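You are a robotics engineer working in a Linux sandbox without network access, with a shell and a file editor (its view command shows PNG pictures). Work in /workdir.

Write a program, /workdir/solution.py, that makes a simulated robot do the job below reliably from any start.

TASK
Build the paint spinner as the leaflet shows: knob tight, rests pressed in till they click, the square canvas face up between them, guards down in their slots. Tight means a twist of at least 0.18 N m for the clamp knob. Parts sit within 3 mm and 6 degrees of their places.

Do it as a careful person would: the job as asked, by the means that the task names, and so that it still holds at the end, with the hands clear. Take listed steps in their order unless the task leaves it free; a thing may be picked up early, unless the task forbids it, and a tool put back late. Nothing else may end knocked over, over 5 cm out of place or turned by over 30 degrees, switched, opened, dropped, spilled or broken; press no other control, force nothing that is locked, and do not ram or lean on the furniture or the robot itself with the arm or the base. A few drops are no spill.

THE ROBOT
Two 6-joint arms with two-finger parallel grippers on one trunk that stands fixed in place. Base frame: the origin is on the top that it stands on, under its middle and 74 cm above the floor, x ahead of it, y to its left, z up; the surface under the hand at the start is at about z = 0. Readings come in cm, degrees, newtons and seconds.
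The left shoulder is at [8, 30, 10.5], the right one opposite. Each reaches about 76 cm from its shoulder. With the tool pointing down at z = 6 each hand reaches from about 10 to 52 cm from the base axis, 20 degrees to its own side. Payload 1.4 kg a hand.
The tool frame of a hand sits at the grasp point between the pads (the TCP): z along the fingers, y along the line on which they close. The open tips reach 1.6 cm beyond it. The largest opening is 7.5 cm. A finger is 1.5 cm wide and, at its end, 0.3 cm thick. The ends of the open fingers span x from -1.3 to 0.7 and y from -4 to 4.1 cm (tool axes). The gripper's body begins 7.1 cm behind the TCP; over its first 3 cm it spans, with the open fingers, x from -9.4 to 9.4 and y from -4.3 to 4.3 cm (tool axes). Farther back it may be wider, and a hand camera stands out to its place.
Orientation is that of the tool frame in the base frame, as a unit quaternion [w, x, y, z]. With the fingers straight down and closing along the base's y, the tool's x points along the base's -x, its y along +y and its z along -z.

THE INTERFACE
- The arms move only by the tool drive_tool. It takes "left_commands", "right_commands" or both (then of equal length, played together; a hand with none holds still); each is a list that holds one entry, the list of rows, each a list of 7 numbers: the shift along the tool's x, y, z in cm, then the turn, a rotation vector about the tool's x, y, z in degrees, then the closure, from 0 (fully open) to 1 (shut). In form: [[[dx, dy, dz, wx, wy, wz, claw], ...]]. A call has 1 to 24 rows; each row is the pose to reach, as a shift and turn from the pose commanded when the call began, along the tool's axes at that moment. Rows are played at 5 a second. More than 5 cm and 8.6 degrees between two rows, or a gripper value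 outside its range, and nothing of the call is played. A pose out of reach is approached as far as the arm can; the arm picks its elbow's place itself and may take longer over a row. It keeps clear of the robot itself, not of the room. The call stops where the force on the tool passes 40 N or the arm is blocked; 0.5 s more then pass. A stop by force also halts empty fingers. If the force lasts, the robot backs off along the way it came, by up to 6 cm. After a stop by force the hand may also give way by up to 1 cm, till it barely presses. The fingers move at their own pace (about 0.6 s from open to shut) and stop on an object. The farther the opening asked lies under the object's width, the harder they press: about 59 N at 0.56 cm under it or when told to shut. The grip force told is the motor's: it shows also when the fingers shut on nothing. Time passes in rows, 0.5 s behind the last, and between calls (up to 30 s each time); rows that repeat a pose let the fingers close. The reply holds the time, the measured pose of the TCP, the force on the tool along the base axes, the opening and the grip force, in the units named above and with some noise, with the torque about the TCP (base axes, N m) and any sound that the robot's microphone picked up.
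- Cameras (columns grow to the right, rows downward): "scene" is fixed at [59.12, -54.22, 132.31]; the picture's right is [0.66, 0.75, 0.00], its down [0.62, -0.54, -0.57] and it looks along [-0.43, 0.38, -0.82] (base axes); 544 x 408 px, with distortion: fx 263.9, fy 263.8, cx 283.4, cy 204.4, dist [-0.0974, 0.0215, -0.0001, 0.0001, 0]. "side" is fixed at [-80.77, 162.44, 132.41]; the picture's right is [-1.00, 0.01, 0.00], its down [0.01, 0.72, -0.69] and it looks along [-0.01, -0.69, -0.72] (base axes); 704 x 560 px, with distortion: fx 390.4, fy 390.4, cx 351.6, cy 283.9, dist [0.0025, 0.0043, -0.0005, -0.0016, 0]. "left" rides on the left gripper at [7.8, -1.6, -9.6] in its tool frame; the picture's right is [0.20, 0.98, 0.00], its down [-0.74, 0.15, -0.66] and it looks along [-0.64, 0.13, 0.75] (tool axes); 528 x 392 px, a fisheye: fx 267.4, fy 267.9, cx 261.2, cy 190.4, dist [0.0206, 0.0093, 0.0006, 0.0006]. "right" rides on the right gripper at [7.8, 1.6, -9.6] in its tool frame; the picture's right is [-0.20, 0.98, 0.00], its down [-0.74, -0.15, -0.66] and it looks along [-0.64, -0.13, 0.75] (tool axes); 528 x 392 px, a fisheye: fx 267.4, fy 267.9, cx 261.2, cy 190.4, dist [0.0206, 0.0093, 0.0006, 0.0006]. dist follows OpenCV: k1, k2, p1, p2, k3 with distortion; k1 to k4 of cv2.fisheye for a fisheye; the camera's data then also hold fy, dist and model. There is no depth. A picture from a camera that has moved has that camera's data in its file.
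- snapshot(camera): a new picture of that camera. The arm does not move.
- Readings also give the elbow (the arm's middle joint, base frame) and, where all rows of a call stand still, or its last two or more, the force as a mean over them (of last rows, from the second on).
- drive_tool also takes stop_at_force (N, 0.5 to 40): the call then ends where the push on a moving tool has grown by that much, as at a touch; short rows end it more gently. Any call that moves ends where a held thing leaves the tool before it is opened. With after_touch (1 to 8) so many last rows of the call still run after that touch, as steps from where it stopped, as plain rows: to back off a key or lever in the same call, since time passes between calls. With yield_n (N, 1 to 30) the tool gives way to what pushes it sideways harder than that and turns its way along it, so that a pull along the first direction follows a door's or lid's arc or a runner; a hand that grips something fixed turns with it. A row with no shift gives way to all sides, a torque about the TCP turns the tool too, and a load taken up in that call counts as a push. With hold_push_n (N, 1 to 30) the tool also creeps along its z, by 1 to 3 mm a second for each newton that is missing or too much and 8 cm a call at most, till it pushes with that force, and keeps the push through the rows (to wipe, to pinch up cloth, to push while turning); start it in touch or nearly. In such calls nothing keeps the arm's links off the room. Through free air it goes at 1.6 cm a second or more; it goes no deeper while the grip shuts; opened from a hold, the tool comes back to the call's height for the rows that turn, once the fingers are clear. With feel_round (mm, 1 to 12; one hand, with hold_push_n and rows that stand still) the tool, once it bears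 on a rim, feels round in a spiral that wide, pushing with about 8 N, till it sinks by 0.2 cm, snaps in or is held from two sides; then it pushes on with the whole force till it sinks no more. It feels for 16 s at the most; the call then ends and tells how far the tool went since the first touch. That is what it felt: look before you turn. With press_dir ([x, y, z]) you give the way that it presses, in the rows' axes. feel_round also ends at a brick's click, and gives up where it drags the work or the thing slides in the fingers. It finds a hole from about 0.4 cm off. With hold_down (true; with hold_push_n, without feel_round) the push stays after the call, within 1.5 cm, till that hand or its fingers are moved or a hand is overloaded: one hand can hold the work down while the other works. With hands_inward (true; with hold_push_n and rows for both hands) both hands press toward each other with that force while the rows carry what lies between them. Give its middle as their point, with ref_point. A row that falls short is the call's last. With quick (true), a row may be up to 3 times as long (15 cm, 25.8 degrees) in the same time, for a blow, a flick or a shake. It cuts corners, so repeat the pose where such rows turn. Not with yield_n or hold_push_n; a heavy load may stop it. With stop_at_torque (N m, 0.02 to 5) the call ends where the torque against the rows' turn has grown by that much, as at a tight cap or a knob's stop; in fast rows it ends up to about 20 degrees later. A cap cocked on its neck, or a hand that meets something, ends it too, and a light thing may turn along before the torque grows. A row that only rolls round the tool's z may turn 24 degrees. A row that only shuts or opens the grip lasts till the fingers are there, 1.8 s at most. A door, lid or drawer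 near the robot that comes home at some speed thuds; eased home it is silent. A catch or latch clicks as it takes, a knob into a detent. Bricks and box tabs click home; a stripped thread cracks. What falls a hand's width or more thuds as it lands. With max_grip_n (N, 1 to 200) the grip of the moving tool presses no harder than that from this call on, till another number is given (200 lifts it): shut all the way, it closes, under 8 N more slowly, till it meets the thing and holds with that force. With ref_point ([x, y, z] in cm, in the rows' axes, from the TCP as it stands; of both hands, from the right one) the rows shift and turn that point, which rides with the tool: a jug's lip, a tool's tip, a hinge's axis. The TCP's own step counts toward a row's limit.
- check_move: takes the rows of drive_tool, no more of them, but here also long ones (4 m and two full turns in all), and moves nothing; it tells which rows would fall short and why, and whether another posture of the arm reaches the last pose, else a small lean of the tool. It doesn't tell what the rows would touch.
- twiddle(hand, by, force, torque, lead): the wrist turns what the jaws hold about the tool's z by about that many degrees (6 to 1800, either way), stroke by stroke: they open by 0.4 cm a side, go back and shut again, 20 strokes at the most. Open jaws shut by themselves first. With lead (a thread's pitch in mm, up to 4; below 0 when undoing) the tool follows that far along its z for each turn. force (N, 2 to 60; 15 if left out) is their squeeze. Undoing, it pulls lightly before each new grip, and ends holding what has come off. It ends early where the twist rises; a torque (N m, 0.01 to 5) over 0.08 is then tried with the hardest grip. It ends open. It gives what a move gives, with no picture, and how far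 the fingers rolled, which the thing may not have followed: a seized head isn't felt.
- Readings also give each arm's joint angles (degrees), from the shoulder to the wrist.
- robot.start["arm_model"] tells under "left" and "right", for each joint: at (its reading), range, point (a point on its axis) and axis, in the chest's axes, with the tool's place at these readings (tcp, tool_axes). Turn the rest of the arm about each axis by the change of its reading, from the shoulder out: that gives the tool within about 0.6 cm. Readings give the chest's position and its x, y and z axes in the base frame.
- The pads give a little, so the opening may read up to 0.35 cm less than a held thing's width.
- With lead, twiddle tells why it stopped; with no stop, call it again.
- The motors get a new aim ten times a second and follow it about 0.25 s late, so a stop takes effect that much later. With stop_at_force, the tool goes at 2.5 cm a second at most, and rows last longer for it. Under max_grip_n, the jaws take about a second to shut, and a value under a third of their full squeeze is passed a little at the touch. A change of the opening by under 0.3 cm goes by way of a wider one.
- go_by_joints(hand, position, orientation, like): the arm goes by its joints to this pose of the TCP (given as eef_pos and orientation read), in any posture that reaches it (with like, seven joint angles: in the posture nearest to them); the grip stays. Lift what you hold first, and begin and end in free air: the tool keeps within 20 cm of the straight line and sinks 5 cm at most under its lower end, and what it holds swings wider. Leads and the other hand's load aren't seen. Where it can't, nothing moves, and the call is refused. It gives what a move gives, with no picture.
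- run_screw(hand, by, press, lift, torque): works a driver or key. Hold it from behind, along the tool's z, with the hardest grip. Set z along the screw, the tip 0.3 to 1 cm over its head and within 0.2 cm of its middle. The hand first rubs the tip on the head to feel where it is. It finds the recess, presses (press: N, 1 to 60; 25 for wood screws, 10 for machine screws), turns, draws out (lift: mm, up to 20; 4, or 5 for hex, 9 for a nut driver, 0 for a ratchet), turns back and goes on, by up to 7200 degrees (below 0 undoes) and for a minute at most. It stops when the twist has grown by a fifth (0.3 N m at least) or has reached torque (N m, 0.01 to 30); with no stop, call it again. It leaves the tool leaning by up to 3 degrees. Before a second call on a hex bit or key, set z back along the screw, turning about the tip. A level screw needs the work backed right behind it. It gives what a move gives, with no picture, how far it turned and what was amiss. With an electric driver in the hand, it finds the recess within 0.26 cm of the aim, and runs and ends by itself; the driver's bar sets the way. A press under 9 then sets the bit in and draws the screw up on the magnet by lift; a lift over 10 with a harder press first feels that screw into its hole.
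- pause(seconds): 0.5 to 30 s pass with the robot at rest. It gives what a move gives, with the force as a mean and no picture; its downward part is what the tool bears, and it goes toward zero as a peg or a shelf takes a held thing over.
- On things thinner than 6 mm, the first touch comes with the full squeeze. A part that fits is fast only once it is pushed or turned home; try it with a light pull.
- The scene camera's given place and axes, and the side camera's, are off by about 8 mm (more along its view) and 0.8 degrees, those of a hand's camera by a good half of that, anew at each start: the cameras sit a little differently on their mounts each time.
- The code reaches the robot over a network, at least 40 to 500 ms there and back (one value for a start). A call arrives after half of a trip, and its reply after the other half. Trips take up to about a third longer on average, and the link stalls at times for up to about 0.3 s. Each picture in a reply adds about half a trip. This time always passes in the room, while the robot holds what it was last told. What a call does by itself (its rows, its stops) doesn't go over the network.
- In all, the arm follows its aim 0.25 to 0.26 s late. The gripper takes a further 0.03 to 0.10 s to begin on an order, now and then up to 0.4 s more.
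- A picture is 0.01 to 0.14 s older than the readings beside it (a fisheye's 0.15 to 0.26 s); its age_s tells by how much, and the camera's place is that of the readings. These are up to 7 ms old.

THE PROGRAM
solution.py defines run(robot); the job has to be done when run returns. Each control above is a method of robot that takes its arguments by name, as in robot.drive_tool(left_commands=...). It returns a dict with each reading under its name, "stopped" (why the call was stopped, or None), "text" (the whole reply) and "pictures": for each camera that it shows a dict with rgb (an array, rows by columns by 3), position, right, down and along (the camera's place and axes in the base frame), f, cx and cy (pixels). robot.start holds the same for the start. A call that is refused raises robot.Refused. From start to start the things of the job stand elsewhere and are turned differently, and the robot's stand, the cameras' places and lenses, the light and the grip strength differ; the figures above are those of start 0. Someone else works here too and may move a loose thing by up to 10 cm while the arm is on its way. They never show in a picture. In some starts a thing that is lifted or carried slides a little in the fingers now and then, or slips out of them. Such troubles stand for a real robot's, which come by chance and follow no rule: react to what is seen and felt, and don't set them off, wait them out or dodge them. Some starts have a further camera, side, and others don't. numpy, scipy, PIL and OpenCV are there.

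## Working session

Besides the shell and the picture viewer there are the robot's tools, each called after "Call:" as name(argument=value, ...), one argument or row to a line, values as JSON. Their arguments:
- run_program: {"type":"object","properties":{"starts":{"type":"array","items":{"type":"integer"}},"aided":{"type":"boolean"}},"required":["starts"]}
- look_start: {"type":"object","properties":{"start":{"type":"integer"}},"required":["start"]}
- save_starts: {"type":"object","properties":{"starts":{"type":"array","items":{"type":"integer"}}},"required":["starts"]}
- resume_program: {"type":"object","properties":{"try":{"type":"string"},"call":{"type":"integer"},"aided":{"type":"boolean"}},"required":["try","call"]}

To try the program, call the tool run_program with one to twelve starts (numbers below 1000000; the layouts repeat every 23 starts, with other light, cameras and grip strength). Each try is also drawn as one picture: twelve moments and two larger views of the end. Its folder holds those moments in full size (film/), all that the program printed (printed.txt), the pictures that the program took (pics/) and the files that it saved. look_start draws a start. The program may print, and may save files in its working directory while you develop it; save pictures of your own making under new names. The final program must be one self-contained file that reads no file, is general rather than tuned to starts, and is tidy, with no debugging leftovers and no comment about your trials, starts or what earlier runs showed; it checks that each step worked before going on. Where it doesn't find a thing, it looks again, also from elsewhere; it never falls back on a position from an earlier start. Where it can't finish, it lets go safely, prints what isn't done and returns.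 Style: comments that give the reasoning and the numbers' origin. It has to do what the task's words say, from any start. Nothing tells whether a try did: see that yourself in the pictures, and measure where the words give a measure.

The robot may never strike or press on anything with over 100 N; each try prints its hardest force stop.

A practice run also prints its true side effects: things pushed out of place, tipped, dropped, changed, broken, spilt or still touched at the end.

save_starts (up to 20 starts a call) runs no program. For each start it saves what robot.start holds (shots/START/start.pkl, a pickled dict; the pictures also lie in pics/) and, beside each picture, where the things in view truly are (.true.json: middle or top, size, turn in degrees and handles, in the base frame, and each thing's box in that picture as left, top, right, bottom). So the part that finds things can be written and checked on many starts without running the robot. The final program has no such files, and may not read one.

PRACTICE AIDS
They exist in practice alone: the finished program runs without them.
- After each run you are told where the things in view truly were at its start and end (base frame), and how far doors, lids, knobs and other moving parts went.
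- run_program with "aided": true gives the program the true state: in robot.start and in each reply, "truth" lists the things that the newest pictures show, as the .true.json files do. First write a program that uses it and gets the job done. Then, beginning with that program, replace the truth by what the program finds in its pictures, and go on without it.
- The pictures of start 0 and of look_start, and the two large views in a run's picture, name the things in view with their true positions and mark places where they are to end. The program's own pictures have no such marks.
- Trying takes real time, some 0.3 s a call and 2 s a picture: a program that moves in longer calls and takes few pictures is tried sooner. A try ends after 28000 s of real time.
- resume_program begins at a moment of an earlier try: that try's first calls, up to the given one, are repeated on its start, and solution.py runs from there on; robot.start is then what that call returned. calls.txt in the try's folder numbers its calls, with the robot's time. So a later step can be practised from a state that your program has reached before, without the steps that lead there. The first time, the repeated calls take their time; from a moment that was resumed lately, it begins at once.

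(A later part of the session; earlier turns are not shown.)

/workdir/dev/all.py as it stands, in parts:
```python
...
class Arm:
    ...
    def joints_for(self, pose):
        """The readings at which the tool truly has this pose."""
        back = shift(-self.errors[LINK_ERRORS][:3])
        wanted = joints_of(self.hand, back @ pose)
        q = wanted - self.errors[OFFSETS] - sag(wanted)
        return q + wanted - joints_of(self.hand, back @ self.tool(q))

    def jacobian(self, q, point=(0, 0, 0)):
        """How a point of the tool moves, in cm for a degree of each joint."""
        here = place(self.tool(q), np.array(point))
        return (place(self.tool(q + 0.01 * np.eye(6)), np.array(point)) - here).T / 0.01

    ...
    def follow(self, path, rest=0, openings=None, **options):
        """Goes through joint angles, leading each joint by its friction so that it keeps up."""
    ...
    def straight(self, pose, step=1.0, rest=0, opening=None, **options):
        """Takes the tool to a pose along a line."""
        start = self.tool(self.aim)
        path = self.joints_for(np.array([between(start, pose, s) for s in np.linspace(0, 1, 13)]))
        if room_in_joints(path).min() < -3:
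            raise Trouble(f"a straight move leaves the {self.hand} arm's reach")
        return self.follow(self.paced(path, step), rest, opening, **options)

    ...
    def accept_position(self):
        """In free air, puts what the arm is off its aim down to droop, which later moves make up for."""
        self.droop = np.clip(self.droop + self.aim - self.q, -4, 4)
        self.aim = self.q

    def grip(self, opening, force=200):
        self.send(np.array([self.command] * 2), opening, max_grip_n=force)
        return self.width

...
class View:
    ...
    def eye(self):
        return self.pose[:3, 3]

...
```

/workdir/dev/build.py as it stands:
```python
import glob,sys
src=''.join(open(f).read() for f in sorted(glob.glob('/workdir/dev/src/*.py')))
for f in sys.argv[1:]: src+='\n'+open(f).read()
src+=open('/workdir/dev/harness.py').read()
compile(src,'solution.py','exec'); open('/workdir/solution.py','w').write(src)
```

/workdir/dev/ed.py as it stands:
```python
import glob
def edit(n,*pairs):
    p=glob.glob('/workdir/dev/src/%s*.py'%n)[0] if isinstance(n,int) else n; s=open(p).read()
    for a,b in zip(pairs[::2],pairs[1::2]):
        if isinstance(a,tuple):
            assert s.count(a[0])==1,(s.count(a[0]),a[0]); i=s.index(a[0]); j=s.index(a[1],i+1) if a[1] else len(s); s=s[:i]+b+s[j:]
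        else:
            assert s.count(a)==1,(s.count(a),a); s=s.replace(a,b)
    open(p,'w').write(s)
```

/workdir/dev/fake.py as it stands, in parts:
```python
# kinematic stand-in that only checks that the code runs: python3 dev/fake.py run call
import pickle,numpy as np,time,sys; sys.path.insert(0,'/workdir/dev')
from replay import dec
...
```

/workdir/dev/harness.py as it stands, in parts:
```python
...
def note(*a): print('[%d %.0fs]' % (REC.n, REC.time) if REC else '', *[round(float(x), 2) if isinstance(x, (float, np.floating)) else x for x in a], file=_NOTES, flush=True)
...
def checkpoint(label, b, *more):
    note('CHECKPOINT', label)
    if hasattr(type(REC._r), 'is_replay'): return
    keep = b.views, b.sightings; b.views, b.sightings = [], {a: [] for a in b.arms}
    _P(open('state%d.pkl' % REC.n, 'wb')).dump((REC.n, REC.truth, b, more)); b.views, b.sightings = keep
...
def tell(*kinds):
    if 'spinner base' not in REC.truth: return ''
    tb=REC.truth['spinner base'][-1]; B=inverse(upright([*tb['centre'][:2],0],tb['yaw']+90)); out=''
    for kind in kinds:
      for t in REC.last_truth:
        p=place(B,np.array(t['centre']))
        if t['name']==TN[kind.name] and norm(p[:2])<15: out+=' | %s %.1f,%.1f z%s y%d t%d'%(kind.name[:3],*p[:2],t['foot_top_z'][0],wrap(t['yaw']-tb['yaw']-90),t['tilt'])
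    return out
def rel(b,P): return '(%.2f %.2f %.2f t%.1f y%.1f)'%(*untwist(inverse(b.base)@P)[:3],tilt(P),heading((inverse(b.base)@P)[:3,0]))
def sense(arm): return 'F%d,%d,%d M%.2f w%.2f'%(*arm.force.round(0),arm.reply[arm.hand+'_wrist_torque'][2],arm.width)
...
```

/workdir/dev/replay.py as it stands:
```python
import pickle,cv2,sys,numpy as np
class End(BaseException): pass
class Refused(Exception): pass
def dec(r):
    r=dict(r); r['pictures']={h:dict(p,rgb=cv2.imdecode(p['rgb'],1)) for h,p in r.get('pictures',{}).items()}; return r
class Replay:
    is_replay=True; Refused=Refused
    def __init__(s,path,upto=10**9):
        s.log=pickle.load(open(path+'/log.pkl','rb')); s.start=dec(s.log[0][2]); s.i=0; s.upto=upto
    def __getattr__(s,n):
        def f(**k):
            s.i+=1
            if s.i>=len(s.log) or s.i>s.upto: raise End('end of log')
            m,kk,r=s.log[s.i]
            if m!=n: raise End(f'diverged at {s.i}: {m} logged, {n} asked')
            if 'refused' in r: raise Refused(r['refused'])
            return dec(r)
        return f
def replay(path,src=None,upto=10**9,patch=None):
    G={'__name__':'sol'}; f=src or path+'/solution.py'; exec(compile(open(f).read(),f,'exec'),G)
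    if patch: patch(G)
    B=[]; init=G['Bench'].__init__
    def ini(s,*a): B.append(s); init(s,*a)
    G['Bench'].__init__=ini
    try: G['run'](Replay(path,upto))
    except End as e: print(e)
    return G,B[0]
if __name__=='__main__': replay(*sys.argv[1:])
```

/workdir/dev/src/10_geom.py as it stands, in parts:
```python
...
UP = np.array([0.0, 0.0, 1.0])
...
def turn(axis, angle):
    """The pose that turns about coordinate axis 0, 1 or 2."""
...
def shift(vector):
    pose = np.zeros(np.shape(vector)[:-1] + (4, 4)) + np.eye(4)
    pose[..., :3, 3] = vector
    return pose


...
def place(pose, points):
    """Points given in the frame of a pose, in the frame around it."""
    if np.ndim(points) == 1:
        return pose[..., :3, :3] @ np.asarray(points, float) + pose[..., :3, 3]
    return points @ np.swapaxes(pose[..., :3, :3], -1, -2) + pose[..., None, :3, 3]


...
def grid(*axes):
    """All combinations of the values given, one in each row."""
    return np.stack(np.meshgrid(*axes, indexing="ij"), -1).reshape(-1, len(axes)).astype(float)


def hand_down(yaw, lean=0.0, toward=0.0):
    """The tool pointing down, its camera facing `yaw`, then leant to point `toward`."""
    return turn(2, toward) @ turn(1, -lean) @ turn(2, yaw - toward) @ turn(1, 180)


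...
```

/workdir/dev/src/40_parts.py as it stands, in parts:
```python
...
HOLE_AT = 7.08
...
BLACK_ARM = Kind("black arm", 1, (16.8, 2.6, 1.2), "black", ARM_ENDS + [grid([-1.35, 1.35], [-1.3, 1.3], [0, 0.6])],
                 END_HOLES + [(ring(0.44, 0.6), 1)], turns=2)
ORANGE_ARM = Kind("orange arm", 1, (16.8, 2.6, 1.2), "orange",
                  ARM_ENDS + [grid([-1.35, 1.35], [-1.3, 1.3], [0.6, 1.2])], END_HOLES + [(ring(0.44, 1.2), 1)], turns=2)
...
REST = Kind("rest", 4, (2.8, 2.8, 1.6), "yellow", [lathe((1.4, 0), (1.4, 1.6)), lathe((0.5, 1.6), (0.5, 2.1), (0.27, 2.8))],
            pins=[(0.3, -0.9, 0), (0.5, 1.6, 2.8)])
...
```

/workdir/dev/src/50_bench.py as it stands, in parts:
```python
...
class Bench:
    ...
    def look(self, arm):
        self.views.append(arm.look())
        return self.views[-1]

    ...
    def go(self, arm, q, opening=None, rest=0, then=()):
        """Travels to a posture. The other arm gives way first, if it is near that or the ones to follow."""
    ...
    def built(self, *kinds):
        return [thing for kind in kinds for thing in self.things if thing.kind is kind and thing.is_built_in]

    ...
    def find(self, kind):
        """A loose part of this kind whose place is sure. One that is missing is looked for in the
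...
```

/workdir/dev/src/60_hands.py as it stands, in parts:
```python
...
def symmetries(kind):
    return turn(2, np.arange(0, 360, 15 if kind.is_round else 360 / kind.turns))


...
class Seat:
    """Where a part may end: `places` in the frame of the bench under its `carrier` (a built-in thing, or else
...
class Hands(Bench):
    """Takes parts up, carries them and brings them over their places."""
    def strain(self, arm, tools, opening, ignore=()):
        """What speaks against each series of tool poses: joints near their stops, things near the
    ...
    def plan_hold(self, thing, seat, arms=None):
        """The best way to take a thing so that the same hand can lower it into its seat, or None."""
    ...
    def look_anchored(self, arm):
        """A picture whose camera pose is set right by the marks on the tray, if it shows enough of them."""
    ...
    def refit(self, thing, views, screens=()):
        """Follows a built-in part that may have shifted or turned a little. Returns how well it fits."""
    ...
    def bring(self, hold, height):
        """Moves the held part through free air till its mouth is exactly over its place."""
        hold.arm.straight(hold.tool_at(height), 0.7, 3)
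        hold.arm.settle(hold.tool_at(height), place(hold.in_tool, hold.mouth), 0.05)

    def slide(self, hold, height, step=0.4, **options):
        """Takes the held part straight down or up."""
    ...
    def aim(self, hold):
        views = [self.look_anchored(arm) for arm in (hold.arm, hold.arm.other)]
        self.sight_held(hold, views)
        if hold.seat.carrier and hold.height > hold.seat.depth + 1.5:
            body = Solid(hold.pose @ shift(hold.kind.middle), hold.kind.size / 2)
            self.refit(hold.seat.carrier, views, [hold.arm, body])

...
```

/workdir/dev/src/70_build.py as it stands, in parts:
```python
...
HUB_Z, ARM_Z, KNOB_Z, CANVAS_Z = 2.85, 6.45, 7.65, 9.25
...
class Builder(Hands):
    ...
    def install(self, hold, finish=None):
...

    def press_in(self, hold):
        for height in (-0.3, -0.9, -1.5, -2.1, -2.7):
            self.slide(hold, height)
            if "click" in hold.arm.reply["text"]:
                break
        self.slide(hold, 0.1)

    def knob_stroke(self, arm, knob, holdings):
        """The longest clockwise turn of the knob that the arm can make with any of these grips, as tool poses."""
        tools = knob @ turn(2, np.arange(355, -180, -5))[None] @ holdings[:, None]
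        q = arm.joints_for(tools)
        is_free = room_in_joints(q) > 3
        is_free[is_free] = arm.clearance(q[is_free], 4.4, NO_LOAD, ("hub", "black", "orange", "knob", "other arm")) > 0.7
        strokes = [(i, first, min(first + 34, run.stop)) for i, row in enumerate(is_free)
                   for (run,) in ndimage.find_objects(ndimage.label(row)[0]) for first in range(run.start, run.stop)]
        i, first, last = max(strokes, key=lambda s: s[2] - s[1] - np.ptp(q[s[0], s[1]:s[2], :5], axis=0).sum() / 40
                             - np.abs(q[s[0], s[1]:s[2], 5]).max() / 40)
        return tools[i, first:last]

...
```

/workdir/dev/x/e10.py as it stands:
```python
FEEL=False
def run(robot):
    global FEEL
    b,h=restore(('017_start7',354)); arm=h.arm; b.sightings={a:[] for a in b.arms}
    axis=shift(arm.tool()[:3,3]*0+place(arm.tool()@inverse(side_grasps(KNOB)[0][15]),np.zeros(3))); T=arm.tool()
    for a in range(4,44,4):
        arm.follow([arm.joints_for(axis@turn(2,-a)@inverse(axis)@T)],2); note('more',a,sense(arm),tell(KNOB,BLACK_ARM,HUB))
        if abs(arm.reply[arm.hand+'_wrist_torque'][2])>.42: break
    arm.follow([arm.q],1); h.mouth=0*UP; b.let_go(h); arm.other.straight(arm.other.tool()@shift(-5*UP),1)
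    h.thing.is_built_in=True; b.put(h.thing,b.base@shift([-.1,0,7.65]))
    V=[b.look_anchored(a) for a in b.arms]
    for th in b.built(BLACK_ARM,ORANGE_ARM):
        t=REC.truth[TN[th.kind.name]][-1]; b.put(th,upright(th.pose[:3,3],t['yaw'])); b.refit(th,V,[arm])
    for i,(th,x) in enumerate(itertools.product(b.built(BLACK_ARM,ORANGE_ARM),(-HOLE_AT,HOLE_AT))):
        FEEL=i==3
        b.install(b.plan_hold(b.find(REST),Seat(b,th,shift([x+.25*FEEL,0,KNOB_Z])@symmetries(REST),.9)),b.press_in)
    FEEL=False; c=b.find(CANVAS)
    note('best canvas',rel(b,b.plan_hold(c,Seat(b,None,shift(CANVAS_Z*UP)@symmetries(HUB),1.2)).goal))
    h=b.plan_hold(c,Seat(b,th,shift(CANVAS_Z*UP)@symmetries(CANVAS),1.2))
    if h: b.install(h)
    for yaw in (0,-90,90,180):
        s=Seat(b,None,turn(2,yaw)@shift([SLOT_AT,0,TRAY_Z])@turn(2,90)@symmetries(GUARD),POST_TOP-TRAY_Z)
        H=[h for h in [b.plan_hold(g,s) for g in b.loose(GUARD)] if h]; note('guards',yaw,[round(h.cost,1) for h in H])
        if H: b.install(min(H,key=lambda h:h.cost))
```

```bash
cd /workdir; d=$(ls -d runs/* | tail -1); echo $d; grep -v -e CHECKP -e anchor $d/notes.txt | sed 's/ [0-9]*s\]/]/' | cut -c1-200 | head -90
```

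```text
runs/018_start7
[355] more 4 F2,1,2 M0.03 w3.07  | kno -0.1,-0.1 z7.7 y102 t1 | bla -0.1,-0.2 z6.5 y-49 t1 | hub -0.1,-0.1 z2.9 y107 t1
[356] more 8 F4,1,4 M0.06 w3.07  | kno -0.1,-0.1 z7.7 y98 t1 | bla -0.1,-0.2 z6.5 y-53 t1 | hub -0.1,-0.1 z2.9 y103 t1
[357] more 12 F3,1,3 M0.20 w3.07  | kno -0.1,-0.1 z7.7 y95 t1 | bla -0.1,-0.2 z6.5 y-55 t1 | hub -0.1,-0.1 z2.9 y101 t1
[358] more 16 F-4,-1,0 M0.27 w3.07  | kno -0.2,-0.1 z7.7 y91 t1 | bla -0.2,-0.2 z6.5 y-57 t1 | hub -0.1,-0.1 z2.9 y100 t1
[359] more 20 F4,1,3 M0.26 w3.07  | kno -0.2,-0.1 z7.7 y88 t1 | bla -0.2,-0.1 z6.4 y-58 t1 | hub -0.1,-0.1 z2.9 y99 t1
[360] more 24 F-2,0,1 M0.30 w3.07  | kno -0.2,-0.1 z7.7 y84 t1 | bla -0.2,-0.1 z6.4 y-59 t1 | hub -0.1,-0.1 z2.9 y98 t1
[361] more 28 F3,1,3 M0.36 w3.07  | kno -0.2,-0.1 z7.7 y81 t1 | bla -0.2,-0.1 z6.4 y-60 t1 | hub -0.2,-0.1 z2.9 y97 t1
[362] more 32 F3,1,3 M0.35 w3.07  | kno -0.2,-0.1 z7.7 y78 t1 | bla -0.2,-0.1 z6.4 y-61 t1 | hub -0.2,-0.1 z2.9 y95 t1
[363] more 36 F2,1,2 M0.37 w3.07  | kno -0.2,-0.1 z7.7 y75 t1 | bla -0.2,-0.2 z6.4 y-62 t1 | hub -0.2,-0.1 z2.9 y93 t1
[364] more 40 F2,1,3 M0.46 w3.07  | kno -0.2,-0.1 z7.7 y71 t1 | bla -0.2,-0.1 z6.4 y-63 t1 | hub -0.2,-0.1 z2.9 y91 t1
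[370] refit black arm 0.39 (0.13 -0.23 6.17 t1.9 y-53.2)  | bla -0.1,-0.2 z6.5 y-53 t0
[370] refit orange arm 0.7 (0.05 -0.23 6.37 t0.6 y-143.8)  | ora -0.0,-0.2 z6.5 y-144 t0
[370] == rest 115 right 0.0 [ 0.1   0.   -0.99] [-0.33  0.    2.  ] 5.0 (-4.12 5.43 7.65 t0.0 y21.8)
[372] sight rest 0.84 [ 0.03 -0.08  0.07]
[376] sight rest 0.81 [0.02 0.02 0.08]
[377] gripped 2.64 [-0.07 -0.    0.18 -0.    0.11 -0.  ]
[386] held rest 0.79 [-0.05  0.   -0.02 -0.5   0.22  0.  ] (-5.36 4.39 11.07 t0.7 y21.5)  | res -5.4,4.5 z10.2 y145 t1
[386] refit black arm 0.54 (0.01 -0.20 6.42 t1.4 y-52.5)  | bla -0.1,-0.2 z6.5 y-53 t0
[392] held rest 0.63 [ 0.04  0.   -0.01 -0.02 -0.67 -0.  ] (-4.25 5.41 8.96 t0.5 y22.9)  | res -4.2,5.5 z8.1 y147 t0
[395] slide 0.3 (-4.46 5.49 7.92 t0.5 y21.9) F0,0,2 M0.01 w2.64  | res -4.4,5.6 z7.1 y146 t1
[396] slide -0.3 (-4.53 5.60 7.45 t0.7 y21.8) F-1,0,3 M0.03 w2.64  | res -4.5,5.7 z6.6 y146 t1
[397] slide -0.9 (-4.57 5.62 6.94 t0.9 y21.7) F1,1,8 M0.00 w2.64  | res -4.6,5.8 z6.1 y146 t1
[398] slide -1.5 (-4.63 5.67 6.57 t1.1 y21.8) F1,1,14 M-0.01 w2.64  | res -4.6,5.8 z5.8 y146 t1
[399] slide -2.1 (-4.63 5.68 6.28 t1.3 y21.8) F1,1,22 M0.04 w2.64  | res -4.6,5.9 z5.5 y146 t2
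[400] slide -2.7 (-4.69 5.67 5.95 t1.3 y21.7) F0,1,27 M0.02 w2.64  | res -4.5,6.0 z5.5 y146 t2
[401] slide 0.1 (-4.20 5.56 7.81 t0.9 y21.7) F-2,-2,-2 M0.00 w2.64  | res -4.2,5.7 z6.9 y146 t1
[405] refit rest 0.86 (-4.03 5.59 8.03 t1.9 y22.5)  | res -4.0,5.6 z7.1 y146 t3
[405] refit black arm 0.52 (-0.03 -0.03 6.44 t1.1 y-54.6)  | bla -0.1,0.0 z6.5 y-55 t0
[405] refit orange arm 0.87 (-0.00 -0.01 6.50 t0.7 y-145.8)  | ora -0.1,0.0 z6.5 y-146 t0
[405] == rest 117 right 0.03 [ 0.1   0.   -0.99] [-0.33  0.    2.  ] 5.0 (4.08 -5.80 7.65 t0.0 y5.4)
[408] sight rest 0.87 [ 0.07 -0.05  0.12]
[412] sight rest 0.81 [0.03 0.02 0.09]
[413] gripped 2.64 [ 0.06 -0.    0.12 -0.   -0.   -0.  ]
[419] held rest 0.62 [ 0.    0.01 -0.08 -0.73  0.79  0.  ] (3.32 -6.12 11.68 t1.2 y5.1)  | res 3.2,-6.1 z10.8 y127 t1 | res -4.0,5.6 z7.1 y146 t3
[419] refit black arm 0.55 (-0.11 0.11 6.47 t0.8 y-55.0)  | bla -0.1,0.0 z6.5 y-55 t0
[422] held rest 0.58 [-0.12 -0.01  0.15 -0.09 -2.47 -0.  ] (3.80 -5.67 9.13 t2.6 y5.0)  | res 3.8,-5.7 z8.1 y127 t1 | res -4.0,5.6 z7.1 y146 t3
[426] slide 0.3 (4.28 -5.77 7.91 t0.9 y4.7) F4,0,2 M-0.04 w2.64  | res 4.3,-5.8 z6.9 y127 t1 | res -3.8,5.1 z7.7 y147 t8
[427] slide -0.3 (4.42 -5.85 7.39 t1.2 y4.8) F5,-1,4 M-0.04 w2.64  | res 4.5,-5.9 z6.4 y127 t0 | res -3.6,4.8 z8.0 y148 t12
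[428] slide -0.9 (4.36 -5.97 6.98 t1.4 y4.7) F5,-1,7 M-0.04 w2.64  | res 4.4,-6.0 z6.1 y127 t0 | res -3.5,4.7 z8.2 y147 t13
[429] slide -1.5 (4.28 -6.07 6.63 t1.7 y4.8) F4,-2,13 M-0.03 w2.64  | res 4.3,-6.1 z5.8 y127 t1 | res -3.3,4.6 z8.3 y146 t15
[430] slide -2.1 (4.14 -6.20 6.29 t1.8 y4.8) F2,-2,20 M-0.06 w2.64  | res 4.2,-6.3 z5.5 y127 t1 | res -3.1,4.5 z8.4 y145 t16
[431] slide -2.7 (3.77 -6.35 5.98 t1.8 y4.9) F1,-3,26 M-0.03 w2.64  | res 4.0,-6.4 z5.4 y127 t1 | res -2.9,4.5 z8.5 y143 t17
[432] slide 0.1 (3.99 -5.79 7.97 t0.6 y5.1) F-4,-1,-1 M0.02 w2.64  | res 4.0,-5.9 z7.0 y127 t1 | res -3.8,5.5 z7.2 y145 t3
[436] refit black arm 0.46 (-0.01 -0.03 6.52 t1.2 y-55.5)  | bla -0.0,-0.1 z6.5 y-56 t0
[436] refit orange arm 0.84 (-0.00 -0.06 6.48 t0.6 y-146.1)  | ora -0.0,-0.1 z6.5 y-146 t0
[436] refit rest 0.86 (4.10 -5.81 7.92 t0.9 y5.0)  | res 3.9,-5.8 z7.1 y127 t0 | res -3.9,5.6 z7.1 y145 t3
[436] == rest 116 right 0.08 [ 0.21  0.   -0.98] [-0.38  0.    2.03] 5.0 (5.87 3.89 7.65 t0.0 y18.9)
[438] sight rest 0.87 [ 0.09 -0.11  0.09]
[440] sight rest 0.89 [-0.03  0.01  0.05]
[441] gripped 2.64 [-0.02  0.   -0.02 -0.    0.1  -0.  ]
[448] held rest 0.62 [ 0.14 -0.02 -0.06 -0.99  0.26 -0.  ] (5.22 2.97 11.49 t1.1 y18.6)  | res 3.9,-5.8 z7.1 y127 t0 | res -3.9,5.6 z7.1 y145 t2 | res 5.0,2.9 z10.8 y143 t1
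[448] refit orange arm 0.9 (0.04 -0.12 6.39 t0.7 y-146.0)  | ora -0.0,-0.1 z6.5 y-146 t0
[453] held rest 0.58 [ 0.02  0.02  0.    0.89 -1.54  0.  ] (6.00 3.92 8.88 t1.7 y18.8)  | res 3.9,-5.8 z7.1 y127 t0 | res -3.9,5.6 z7.1 y145 t2 | res 5.8,3.8 z8.2 y143 t1
[457] slide 0.3 (5.99 3.80 7.93 t0.3 y18.8) F4,1,1 M0.01 w2.64  | res 4.3,-5.7 z6.8 y127 t6 | res -3.4,5.8 z7.2 y144 t7 | res 5.8,3.8 z7.1 y143 t1
[458] slide -0.3 (6.16 3.88 7.43 t0.7 y18.9) F5,1,3 M0.01 w2.64  | res 4.6,-5.5 z6.7 y126 t10 | res -3.0,6.0 z7.2 y144 t11 | res 6.0,3.9 z6.7 y143 t1
[459] slide -0.9 (6.30 3.89 7.15 t1.3 y18.8) F3,1,7 M0.02 w2.64  | res 4.6,-5.4 z6.6 y126 t12 | res -2.9,6.1 z7.1 y143 t12 | res 6.1,3.9 z6.4 y143 t0
[460] slide -1.5 (6.52 3.90 6.76 t2.0 y18.8) F3,0,11 M0.02 w2.64  | res 4.6,-5.4 z6.8 y125 t12 | res -2.8,6.2 z7.0 y142 t12 | res 6.3,3.9 z6.1 y143 t1
[461] slide -2.1 (6.56 3.89 6.30 t2.3 y18.8) F2,0,13 M-0.03 w2.64  | res 4.7,-5.4 z6.7 y125 t14 | res -2.7,6.3 z6.9 y142 t14 | res 6.4,3.9 z5.7 y143 t2
[462] slide -2.7 (6.59 3.85 6.01 t2.6 y18.8) F1,0,20 M-0.03 w2.64  | res 4.7,-5.4 z6.7 y124 t15 | res -2.5,6.4 z6.9 y141 t15 | res 6.4,3.9 z5.5 y143 t2
[463] slide 0.1 (6.16 3.70 7.90 t1.1 y18.9) F-4,-2,-1 M0.00 w2.64  | res 3.8,-5.9 z7.1 y125 t1 | res -3.6,5.8 z7.1 y143 t2 | res 6.0,3.7 z7.2 y143 t1
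[467] refit black arm 0.12 (0.06 0.27 6.19 t0.5 y-57.5)  | bla 0.0,0.0 z6.5 y-58 t0
[467] refit orange arm 0.92 (0.18 0.05 6.48 t1.2 y-148.3)  | ora 0.0,0.0 z6.5 y-149 t0
[467] refit rest 0.8 (6.19 3.66 7.89 t0.8 y19.0)  | res 3.8,-5.9 z7.1 y125 t0 | res -3.6,5.8 z7.1 y143 t2 | res 5.9,3.6 z7.2 y143 t1
[474] inspect rest 118 0.93 [ 21.69 -51.84   2.01] 0.02
[474] == rest 118 right 0.0 [ 0.1   0.   -0.99] [-0.33  0.    2.  ] 5.0 (-6.05 -3.80 7.65 t0.0 y1.7)
[476] sight rest 0.94 [ 0.16 -0.11  0.13]
[480] sight rest 0.9 [-0.01  0.02  0.06]
[481] gripped 2.64 [-0.07 -0.   -0.01 -0.   -0.24 -0.  ]
[487] held rest 0.79 [-0.12  0.01  0.13 -0.41 -1.06  0.  ] (-7.35 -4.98 10.95 t1.0 y1.5)  | res 3.8,-5.9 z7.1 y125 t0 | res -3.6,5.8 z7.1 y143 t2 | res -7.4,-4.8 z10.0 y142 t1 | res 5.9,3.6 z7.2 y143 
[487] refit orange arm 0.88 (-0.00 -0.02 6.51 t0.8 y-148.1)  | ora 0.0,0.0 z6.5 y-149 t0
[494] held rest 0.8 [ 0.03 -0.01 -0.01 -0.36 -0.45  0.  ] (-6.07 -3.86 8.96 t1.1 y1.8)  | res 3.8,-5.9 z7.1 y125 t0 | res -3.6,5.8 z7.1 y143 t2 | res -6.1,-3.8 z8.0 y142 t0 | res 5.9,3.6 z7.2 y143 t1
[500] slide 0.3 (-6.40 -3.94 8.04 t1.1 y2.1) F0,0,2 M-0.01 w2.64  | res 3.4,-6.2 z7.1 y125 t4 | res -3.9,5.6 z7.1 y142 t5 | res -6.4,-3.7 z7.1 y143 t2 | res 5.6,3.3 z7.7 y142 t5
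[501] text: the right tool went since the first touch: [-0.27, 0.46, -0.33]
[501] felt (-6.76 -3.32 6.77 t1.2 y2.7) F-1,0,7 M0.00 w2.64  | res 2.1,-6.7 z6.9 y118 t11 | res -3.9,5.7 z6.9 y136 t12 | res -6.8,-3.1 z5.8 y143 t2 | res 5.2,2.3 z8.3 y136 t12
[502] still (-6.76 -3.32 6.79 t1.3 y2.7) F-3,-2,4 M-0.02 w2.64  | res 2.1,-6.7 z6.9 y118 t11 | res -3.9,5.7 z6.9 y136 t11 | res -6.8,-3.1 z5.8 y143 t3 | res 5.2,2.3 z8.3 y136 t12
[503] slide -0.3 (-6.85 -3.34 6.49 t1.4 y2.7) F1,0,13 M0.01 w2.64  | res 1.8,-6.8 z6.9 y118 t13 | res -4.0,5.7 z6.9 y136 t13 | res -6.9,-3.1 z5.6 y143 t3 | res 5.0,2.2 z8.5 y135 t14
[504] slide -0.9 (-6.98 -3.29 6.15 t1.5 y2.7) F0,-1,24 M-0.01 w2.64  | res 1.6,-6.9 z6.8 y117 t15 | res -4.1,5.6 z6.8 y135 t15 | res -7.0,-3.1 z5.4 y143 t2 | res 4.8,2.2 z8.6 y135 t16
[505] slide -1.5 (-7.22 -3.29 5.76 t1.9 y2.7) F0,-1,27 M-0.02 w2.64  | res 1.5,-6.9 z6.8 y117 t15 | res -4.1,5.6 z6.8 y135 t15 | res -7.0,-3.1 z5.3 y143 t2 | res 4.8,2.1 z8.7 y134 t16
[506] slide -2.1 (-7.33 -3.24 5.50 t2.1 y2.8) F1,-1,38 M0.02 w2.64  | res 1.4,-7.0 z6.8 y116 t16 | res -4.1,5.7 z6.8 y134 t16 | res -7.1,-3.0 z5.2 y143 t2 | res 4.7,2.0 z8.7 y133 t17
[507] stopped: stopped in row 3 (right hand): the force on the tool passed its limit at 43 N (the readings are from after the stop); the commanded pose is now the me
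[507] Traceback (most recent call last):
  File "solution.py", line 1899, in run
    try: _run(REC)
         ~~~~^^^^^
  File "solution.py", line 1824, in run
    b.install(b.plan_hold(b.find(REST),Seat(b,th,shift([x+.25*FEEL,0,KNOB_Z])@symmetries(REST),.9)),b.press_in)
    ~~~~~~~~~^^^^^^^^^^^^^^^^^^^^^^^^^^^^^^^^^^^^^^^^^^^^^^^^^^^^^^^^^^^^^^^^^^^^^^^^^^^^^^^^^^^^^^^^^^^^^^^^^^
  File "solution.py", line 1733, in install
    (finish or self.lower)(hold)
    ~~~~~~~~~~~~~~~~~~~~~~^^^^^^
```

```bash
cd /workdir
cat > /tmp/e.py <<'E'
import sys; sys.path.insert(0,'/workdir/dev')
from ed import edit
edit(70,("    def press_in(","    def knob_stroke"),'''    def plan_pinch(self, point):
        """A hand and its pose, nearly level, with one finger under the arm's end and one over the rest's pin."""
        yaw, dip, roll = grid(range(0, 360, 8), (0, 3, 6, 9), (-90, 90)).T
        tools = shift([*point[:2], ARM_Z + 2.05]) @ turn(2, yaw) @ hand_down(0, 90 - dip) @ turn(2, roll) @ shift([0.45, 0, -0.5])
        series = tools[:, None] @ shift(np.outer([0, -1.5, -3.5], UP))
        costs = np.array([self.strain(arm, series, 5.8) + (dip / 5) ** 2 for arm in self.arms])
        i, j = np.unravel_index(costs.argmin(), costs.shape)
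        return costs[i, j], self.arms[i], tools[j]

    def press_in(self, rest):
        """Pushed from above, the hub would only tip on its bearings. So rest and arm are pinched together."""
        cost, arm, tool = self.plan_pinch(rest.middle)
        note('pinch', cost, arm.hand, tool[:3, 2], rel(self, rest.pose))
        if cost > 99:
            return
        self.go(arm, arm.joints_for(tool @ shift(-3.5 * UP)), 5.8, 3, [arm.joints_for(tool)])
        arm.accept_position()
        self.look_anchored(arm)
        arm.straight(tool, 0.7, 2)
        arm.look()
        for force in (10, 20, 30, 45, 200):
            arm.grip(0, force)
            note('pinched', force, sense(arm), tell(REST, ORANGE_ARM))
            if "click" in arm.reply["text"]:
                break
        arm.grip(5.8)
        arm.straight(tool @ shift(-3.5 * UP), 0.8, 2)
        views = [self.look_anchored(arm), self.look_anchored(arm.other)]
        for thing in self.built(BLACK_ARM, ORANGE_ARM, REST):
            self.refit(thing, views, [arm])

''')
edit('/workdir/dev/x/e10.py',("    for i,(th,x)","    FEEL=False; c="),'''    ins=Hands.insert
    def insert(s,h):
        arm=h.arm; d=h.seat.depth; k=h.seat.carrier.kind
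        s.aim(h); s.bring(h,d+.5); s.aim(h); s.bring(h,d+.3)
        def say(w): note(w,rel(s,h.pose),sense(arm),tell(k))
        s.slide(h,.3); say('A'); s.slide(h,0); say('B'); arm.look(); arm.other.look()
        J=np.linalg.pinv(arm.jacobian(arm.q,place(h.in_tool,h.mouth))[:2,3:5]); a=np.arange(1,19)*np.pi/3
        P=np.c_[np.cos(a),np.sin(a)]*np.interp(a,[0,15,a[-1]],[.05,.22,0])[:,None]
        arm.follow(arm.aim+P@J.T@np.eye(2,6,3),2); say('wiggled')
        s.slide(h,-.7); say('C'); s.slide(h,0); say('D'); arm.look(); arm.other.look()
    Hands.insert=insert
    for i,(th,x) in enumerate(itertools.product(b.built(BLACK_ARM,ORANGE_ARM),(-HOLE_AT,HOLE_AT))):
        b.install(b.plan_hold(b.find(REST),Seat(b,th,shift([x+.13*(i==3),.13*(i==2),KNOB_Z+.35])@symmetries(REST),.55)),lambda h:0)
    Hands.insert=ins
    for r in b.built(REST): b.press_in(r)
    checkpoint('pressed',b)
''',"range(4,44,4)","range(10,44,10)")
E
python3 /tmp/e.py; python3 dev/build.py dev/x/e10.py; timeout 60 python3 dev/fake.py 017_start7 2>&1 | grep -e 'pinch ' -e Error -e '==' | cut -c1-160
```

```text
[364 789s] == rest 115 right 0.0 [ 0.1   0.   -0.99] [-0.33  0.    2.  ] 5.0 (-4.90 5.18 8.00 t0.0 y27.9)
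[401 850s] == rest 117 right 0.08 [ 0.21  0.   -0.98] [-0.38  0.    2.03] 5.0 (4.75 -5.19 8.00 t0.0 y-2.1)
[436 901s] == rest 116 right 0.08 [ 0.21  0.   -0.98] [-0.38  0.    2.03] 5.0 (5.10 4.75 8.00 t0.0 y13.9)
[476 962s] == rest 118 right 0.0 [ 0.1   0.   -0.99] [-0.33  0.    2.  ] 5.0 (-5.28 -5.08 8.00 t0.0 y-1.1)
[513 1020s] pinch 1.14 left [ 0.96 -0.28 -0.05] (-4.90 5.18 8.00 t0.0 y27.9)
```

```bash
cd /workdir && wc -l dev/src/*.py dev/*.py dev/x/e10.py && ls runs | tail -20
```

```text
   229 dev/src/10_geom.py
   295 dev/src/20_arm.py
   266 dev/src/30_view.py
   239 dev/src/40_parts.py
   372 dev/src/50_bench.py
   315 dev/src/60_hands.py
   115 dev/src/70_build.py
  1697 dev/all.py
     5 dev/build.py
    12 dev/collect.py
     9 dev/ed.py
    24 dev/fake.py
    72 dev/harness.py
     7 dev/lg.py
    76 dev/lib.py
     9 dev/moves.py
    28 dev/replay.py
    18 dev/rp.py
    10 dev/t1.py
     9 dev/t10.py
     8 dev/t2.py
    29 dev/t3.py
    16 dev/t4.py
    14 dev/t5.py
     9 dev/t6.py
    39 dev/t7.py
    23 dev/t8.py
    32 dev/t9.py
    37 dev/x/e10.py
  4014 total
010_start10
010_start5
010_start7
011_start0
011_start10
011_start5
011_start7
012_start0
012_start10
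013_start0
013_start10
014_start10
014_start14
014_start22
014_start5
014_start7
015_start7
016_start7
017_start7
018_start7
```

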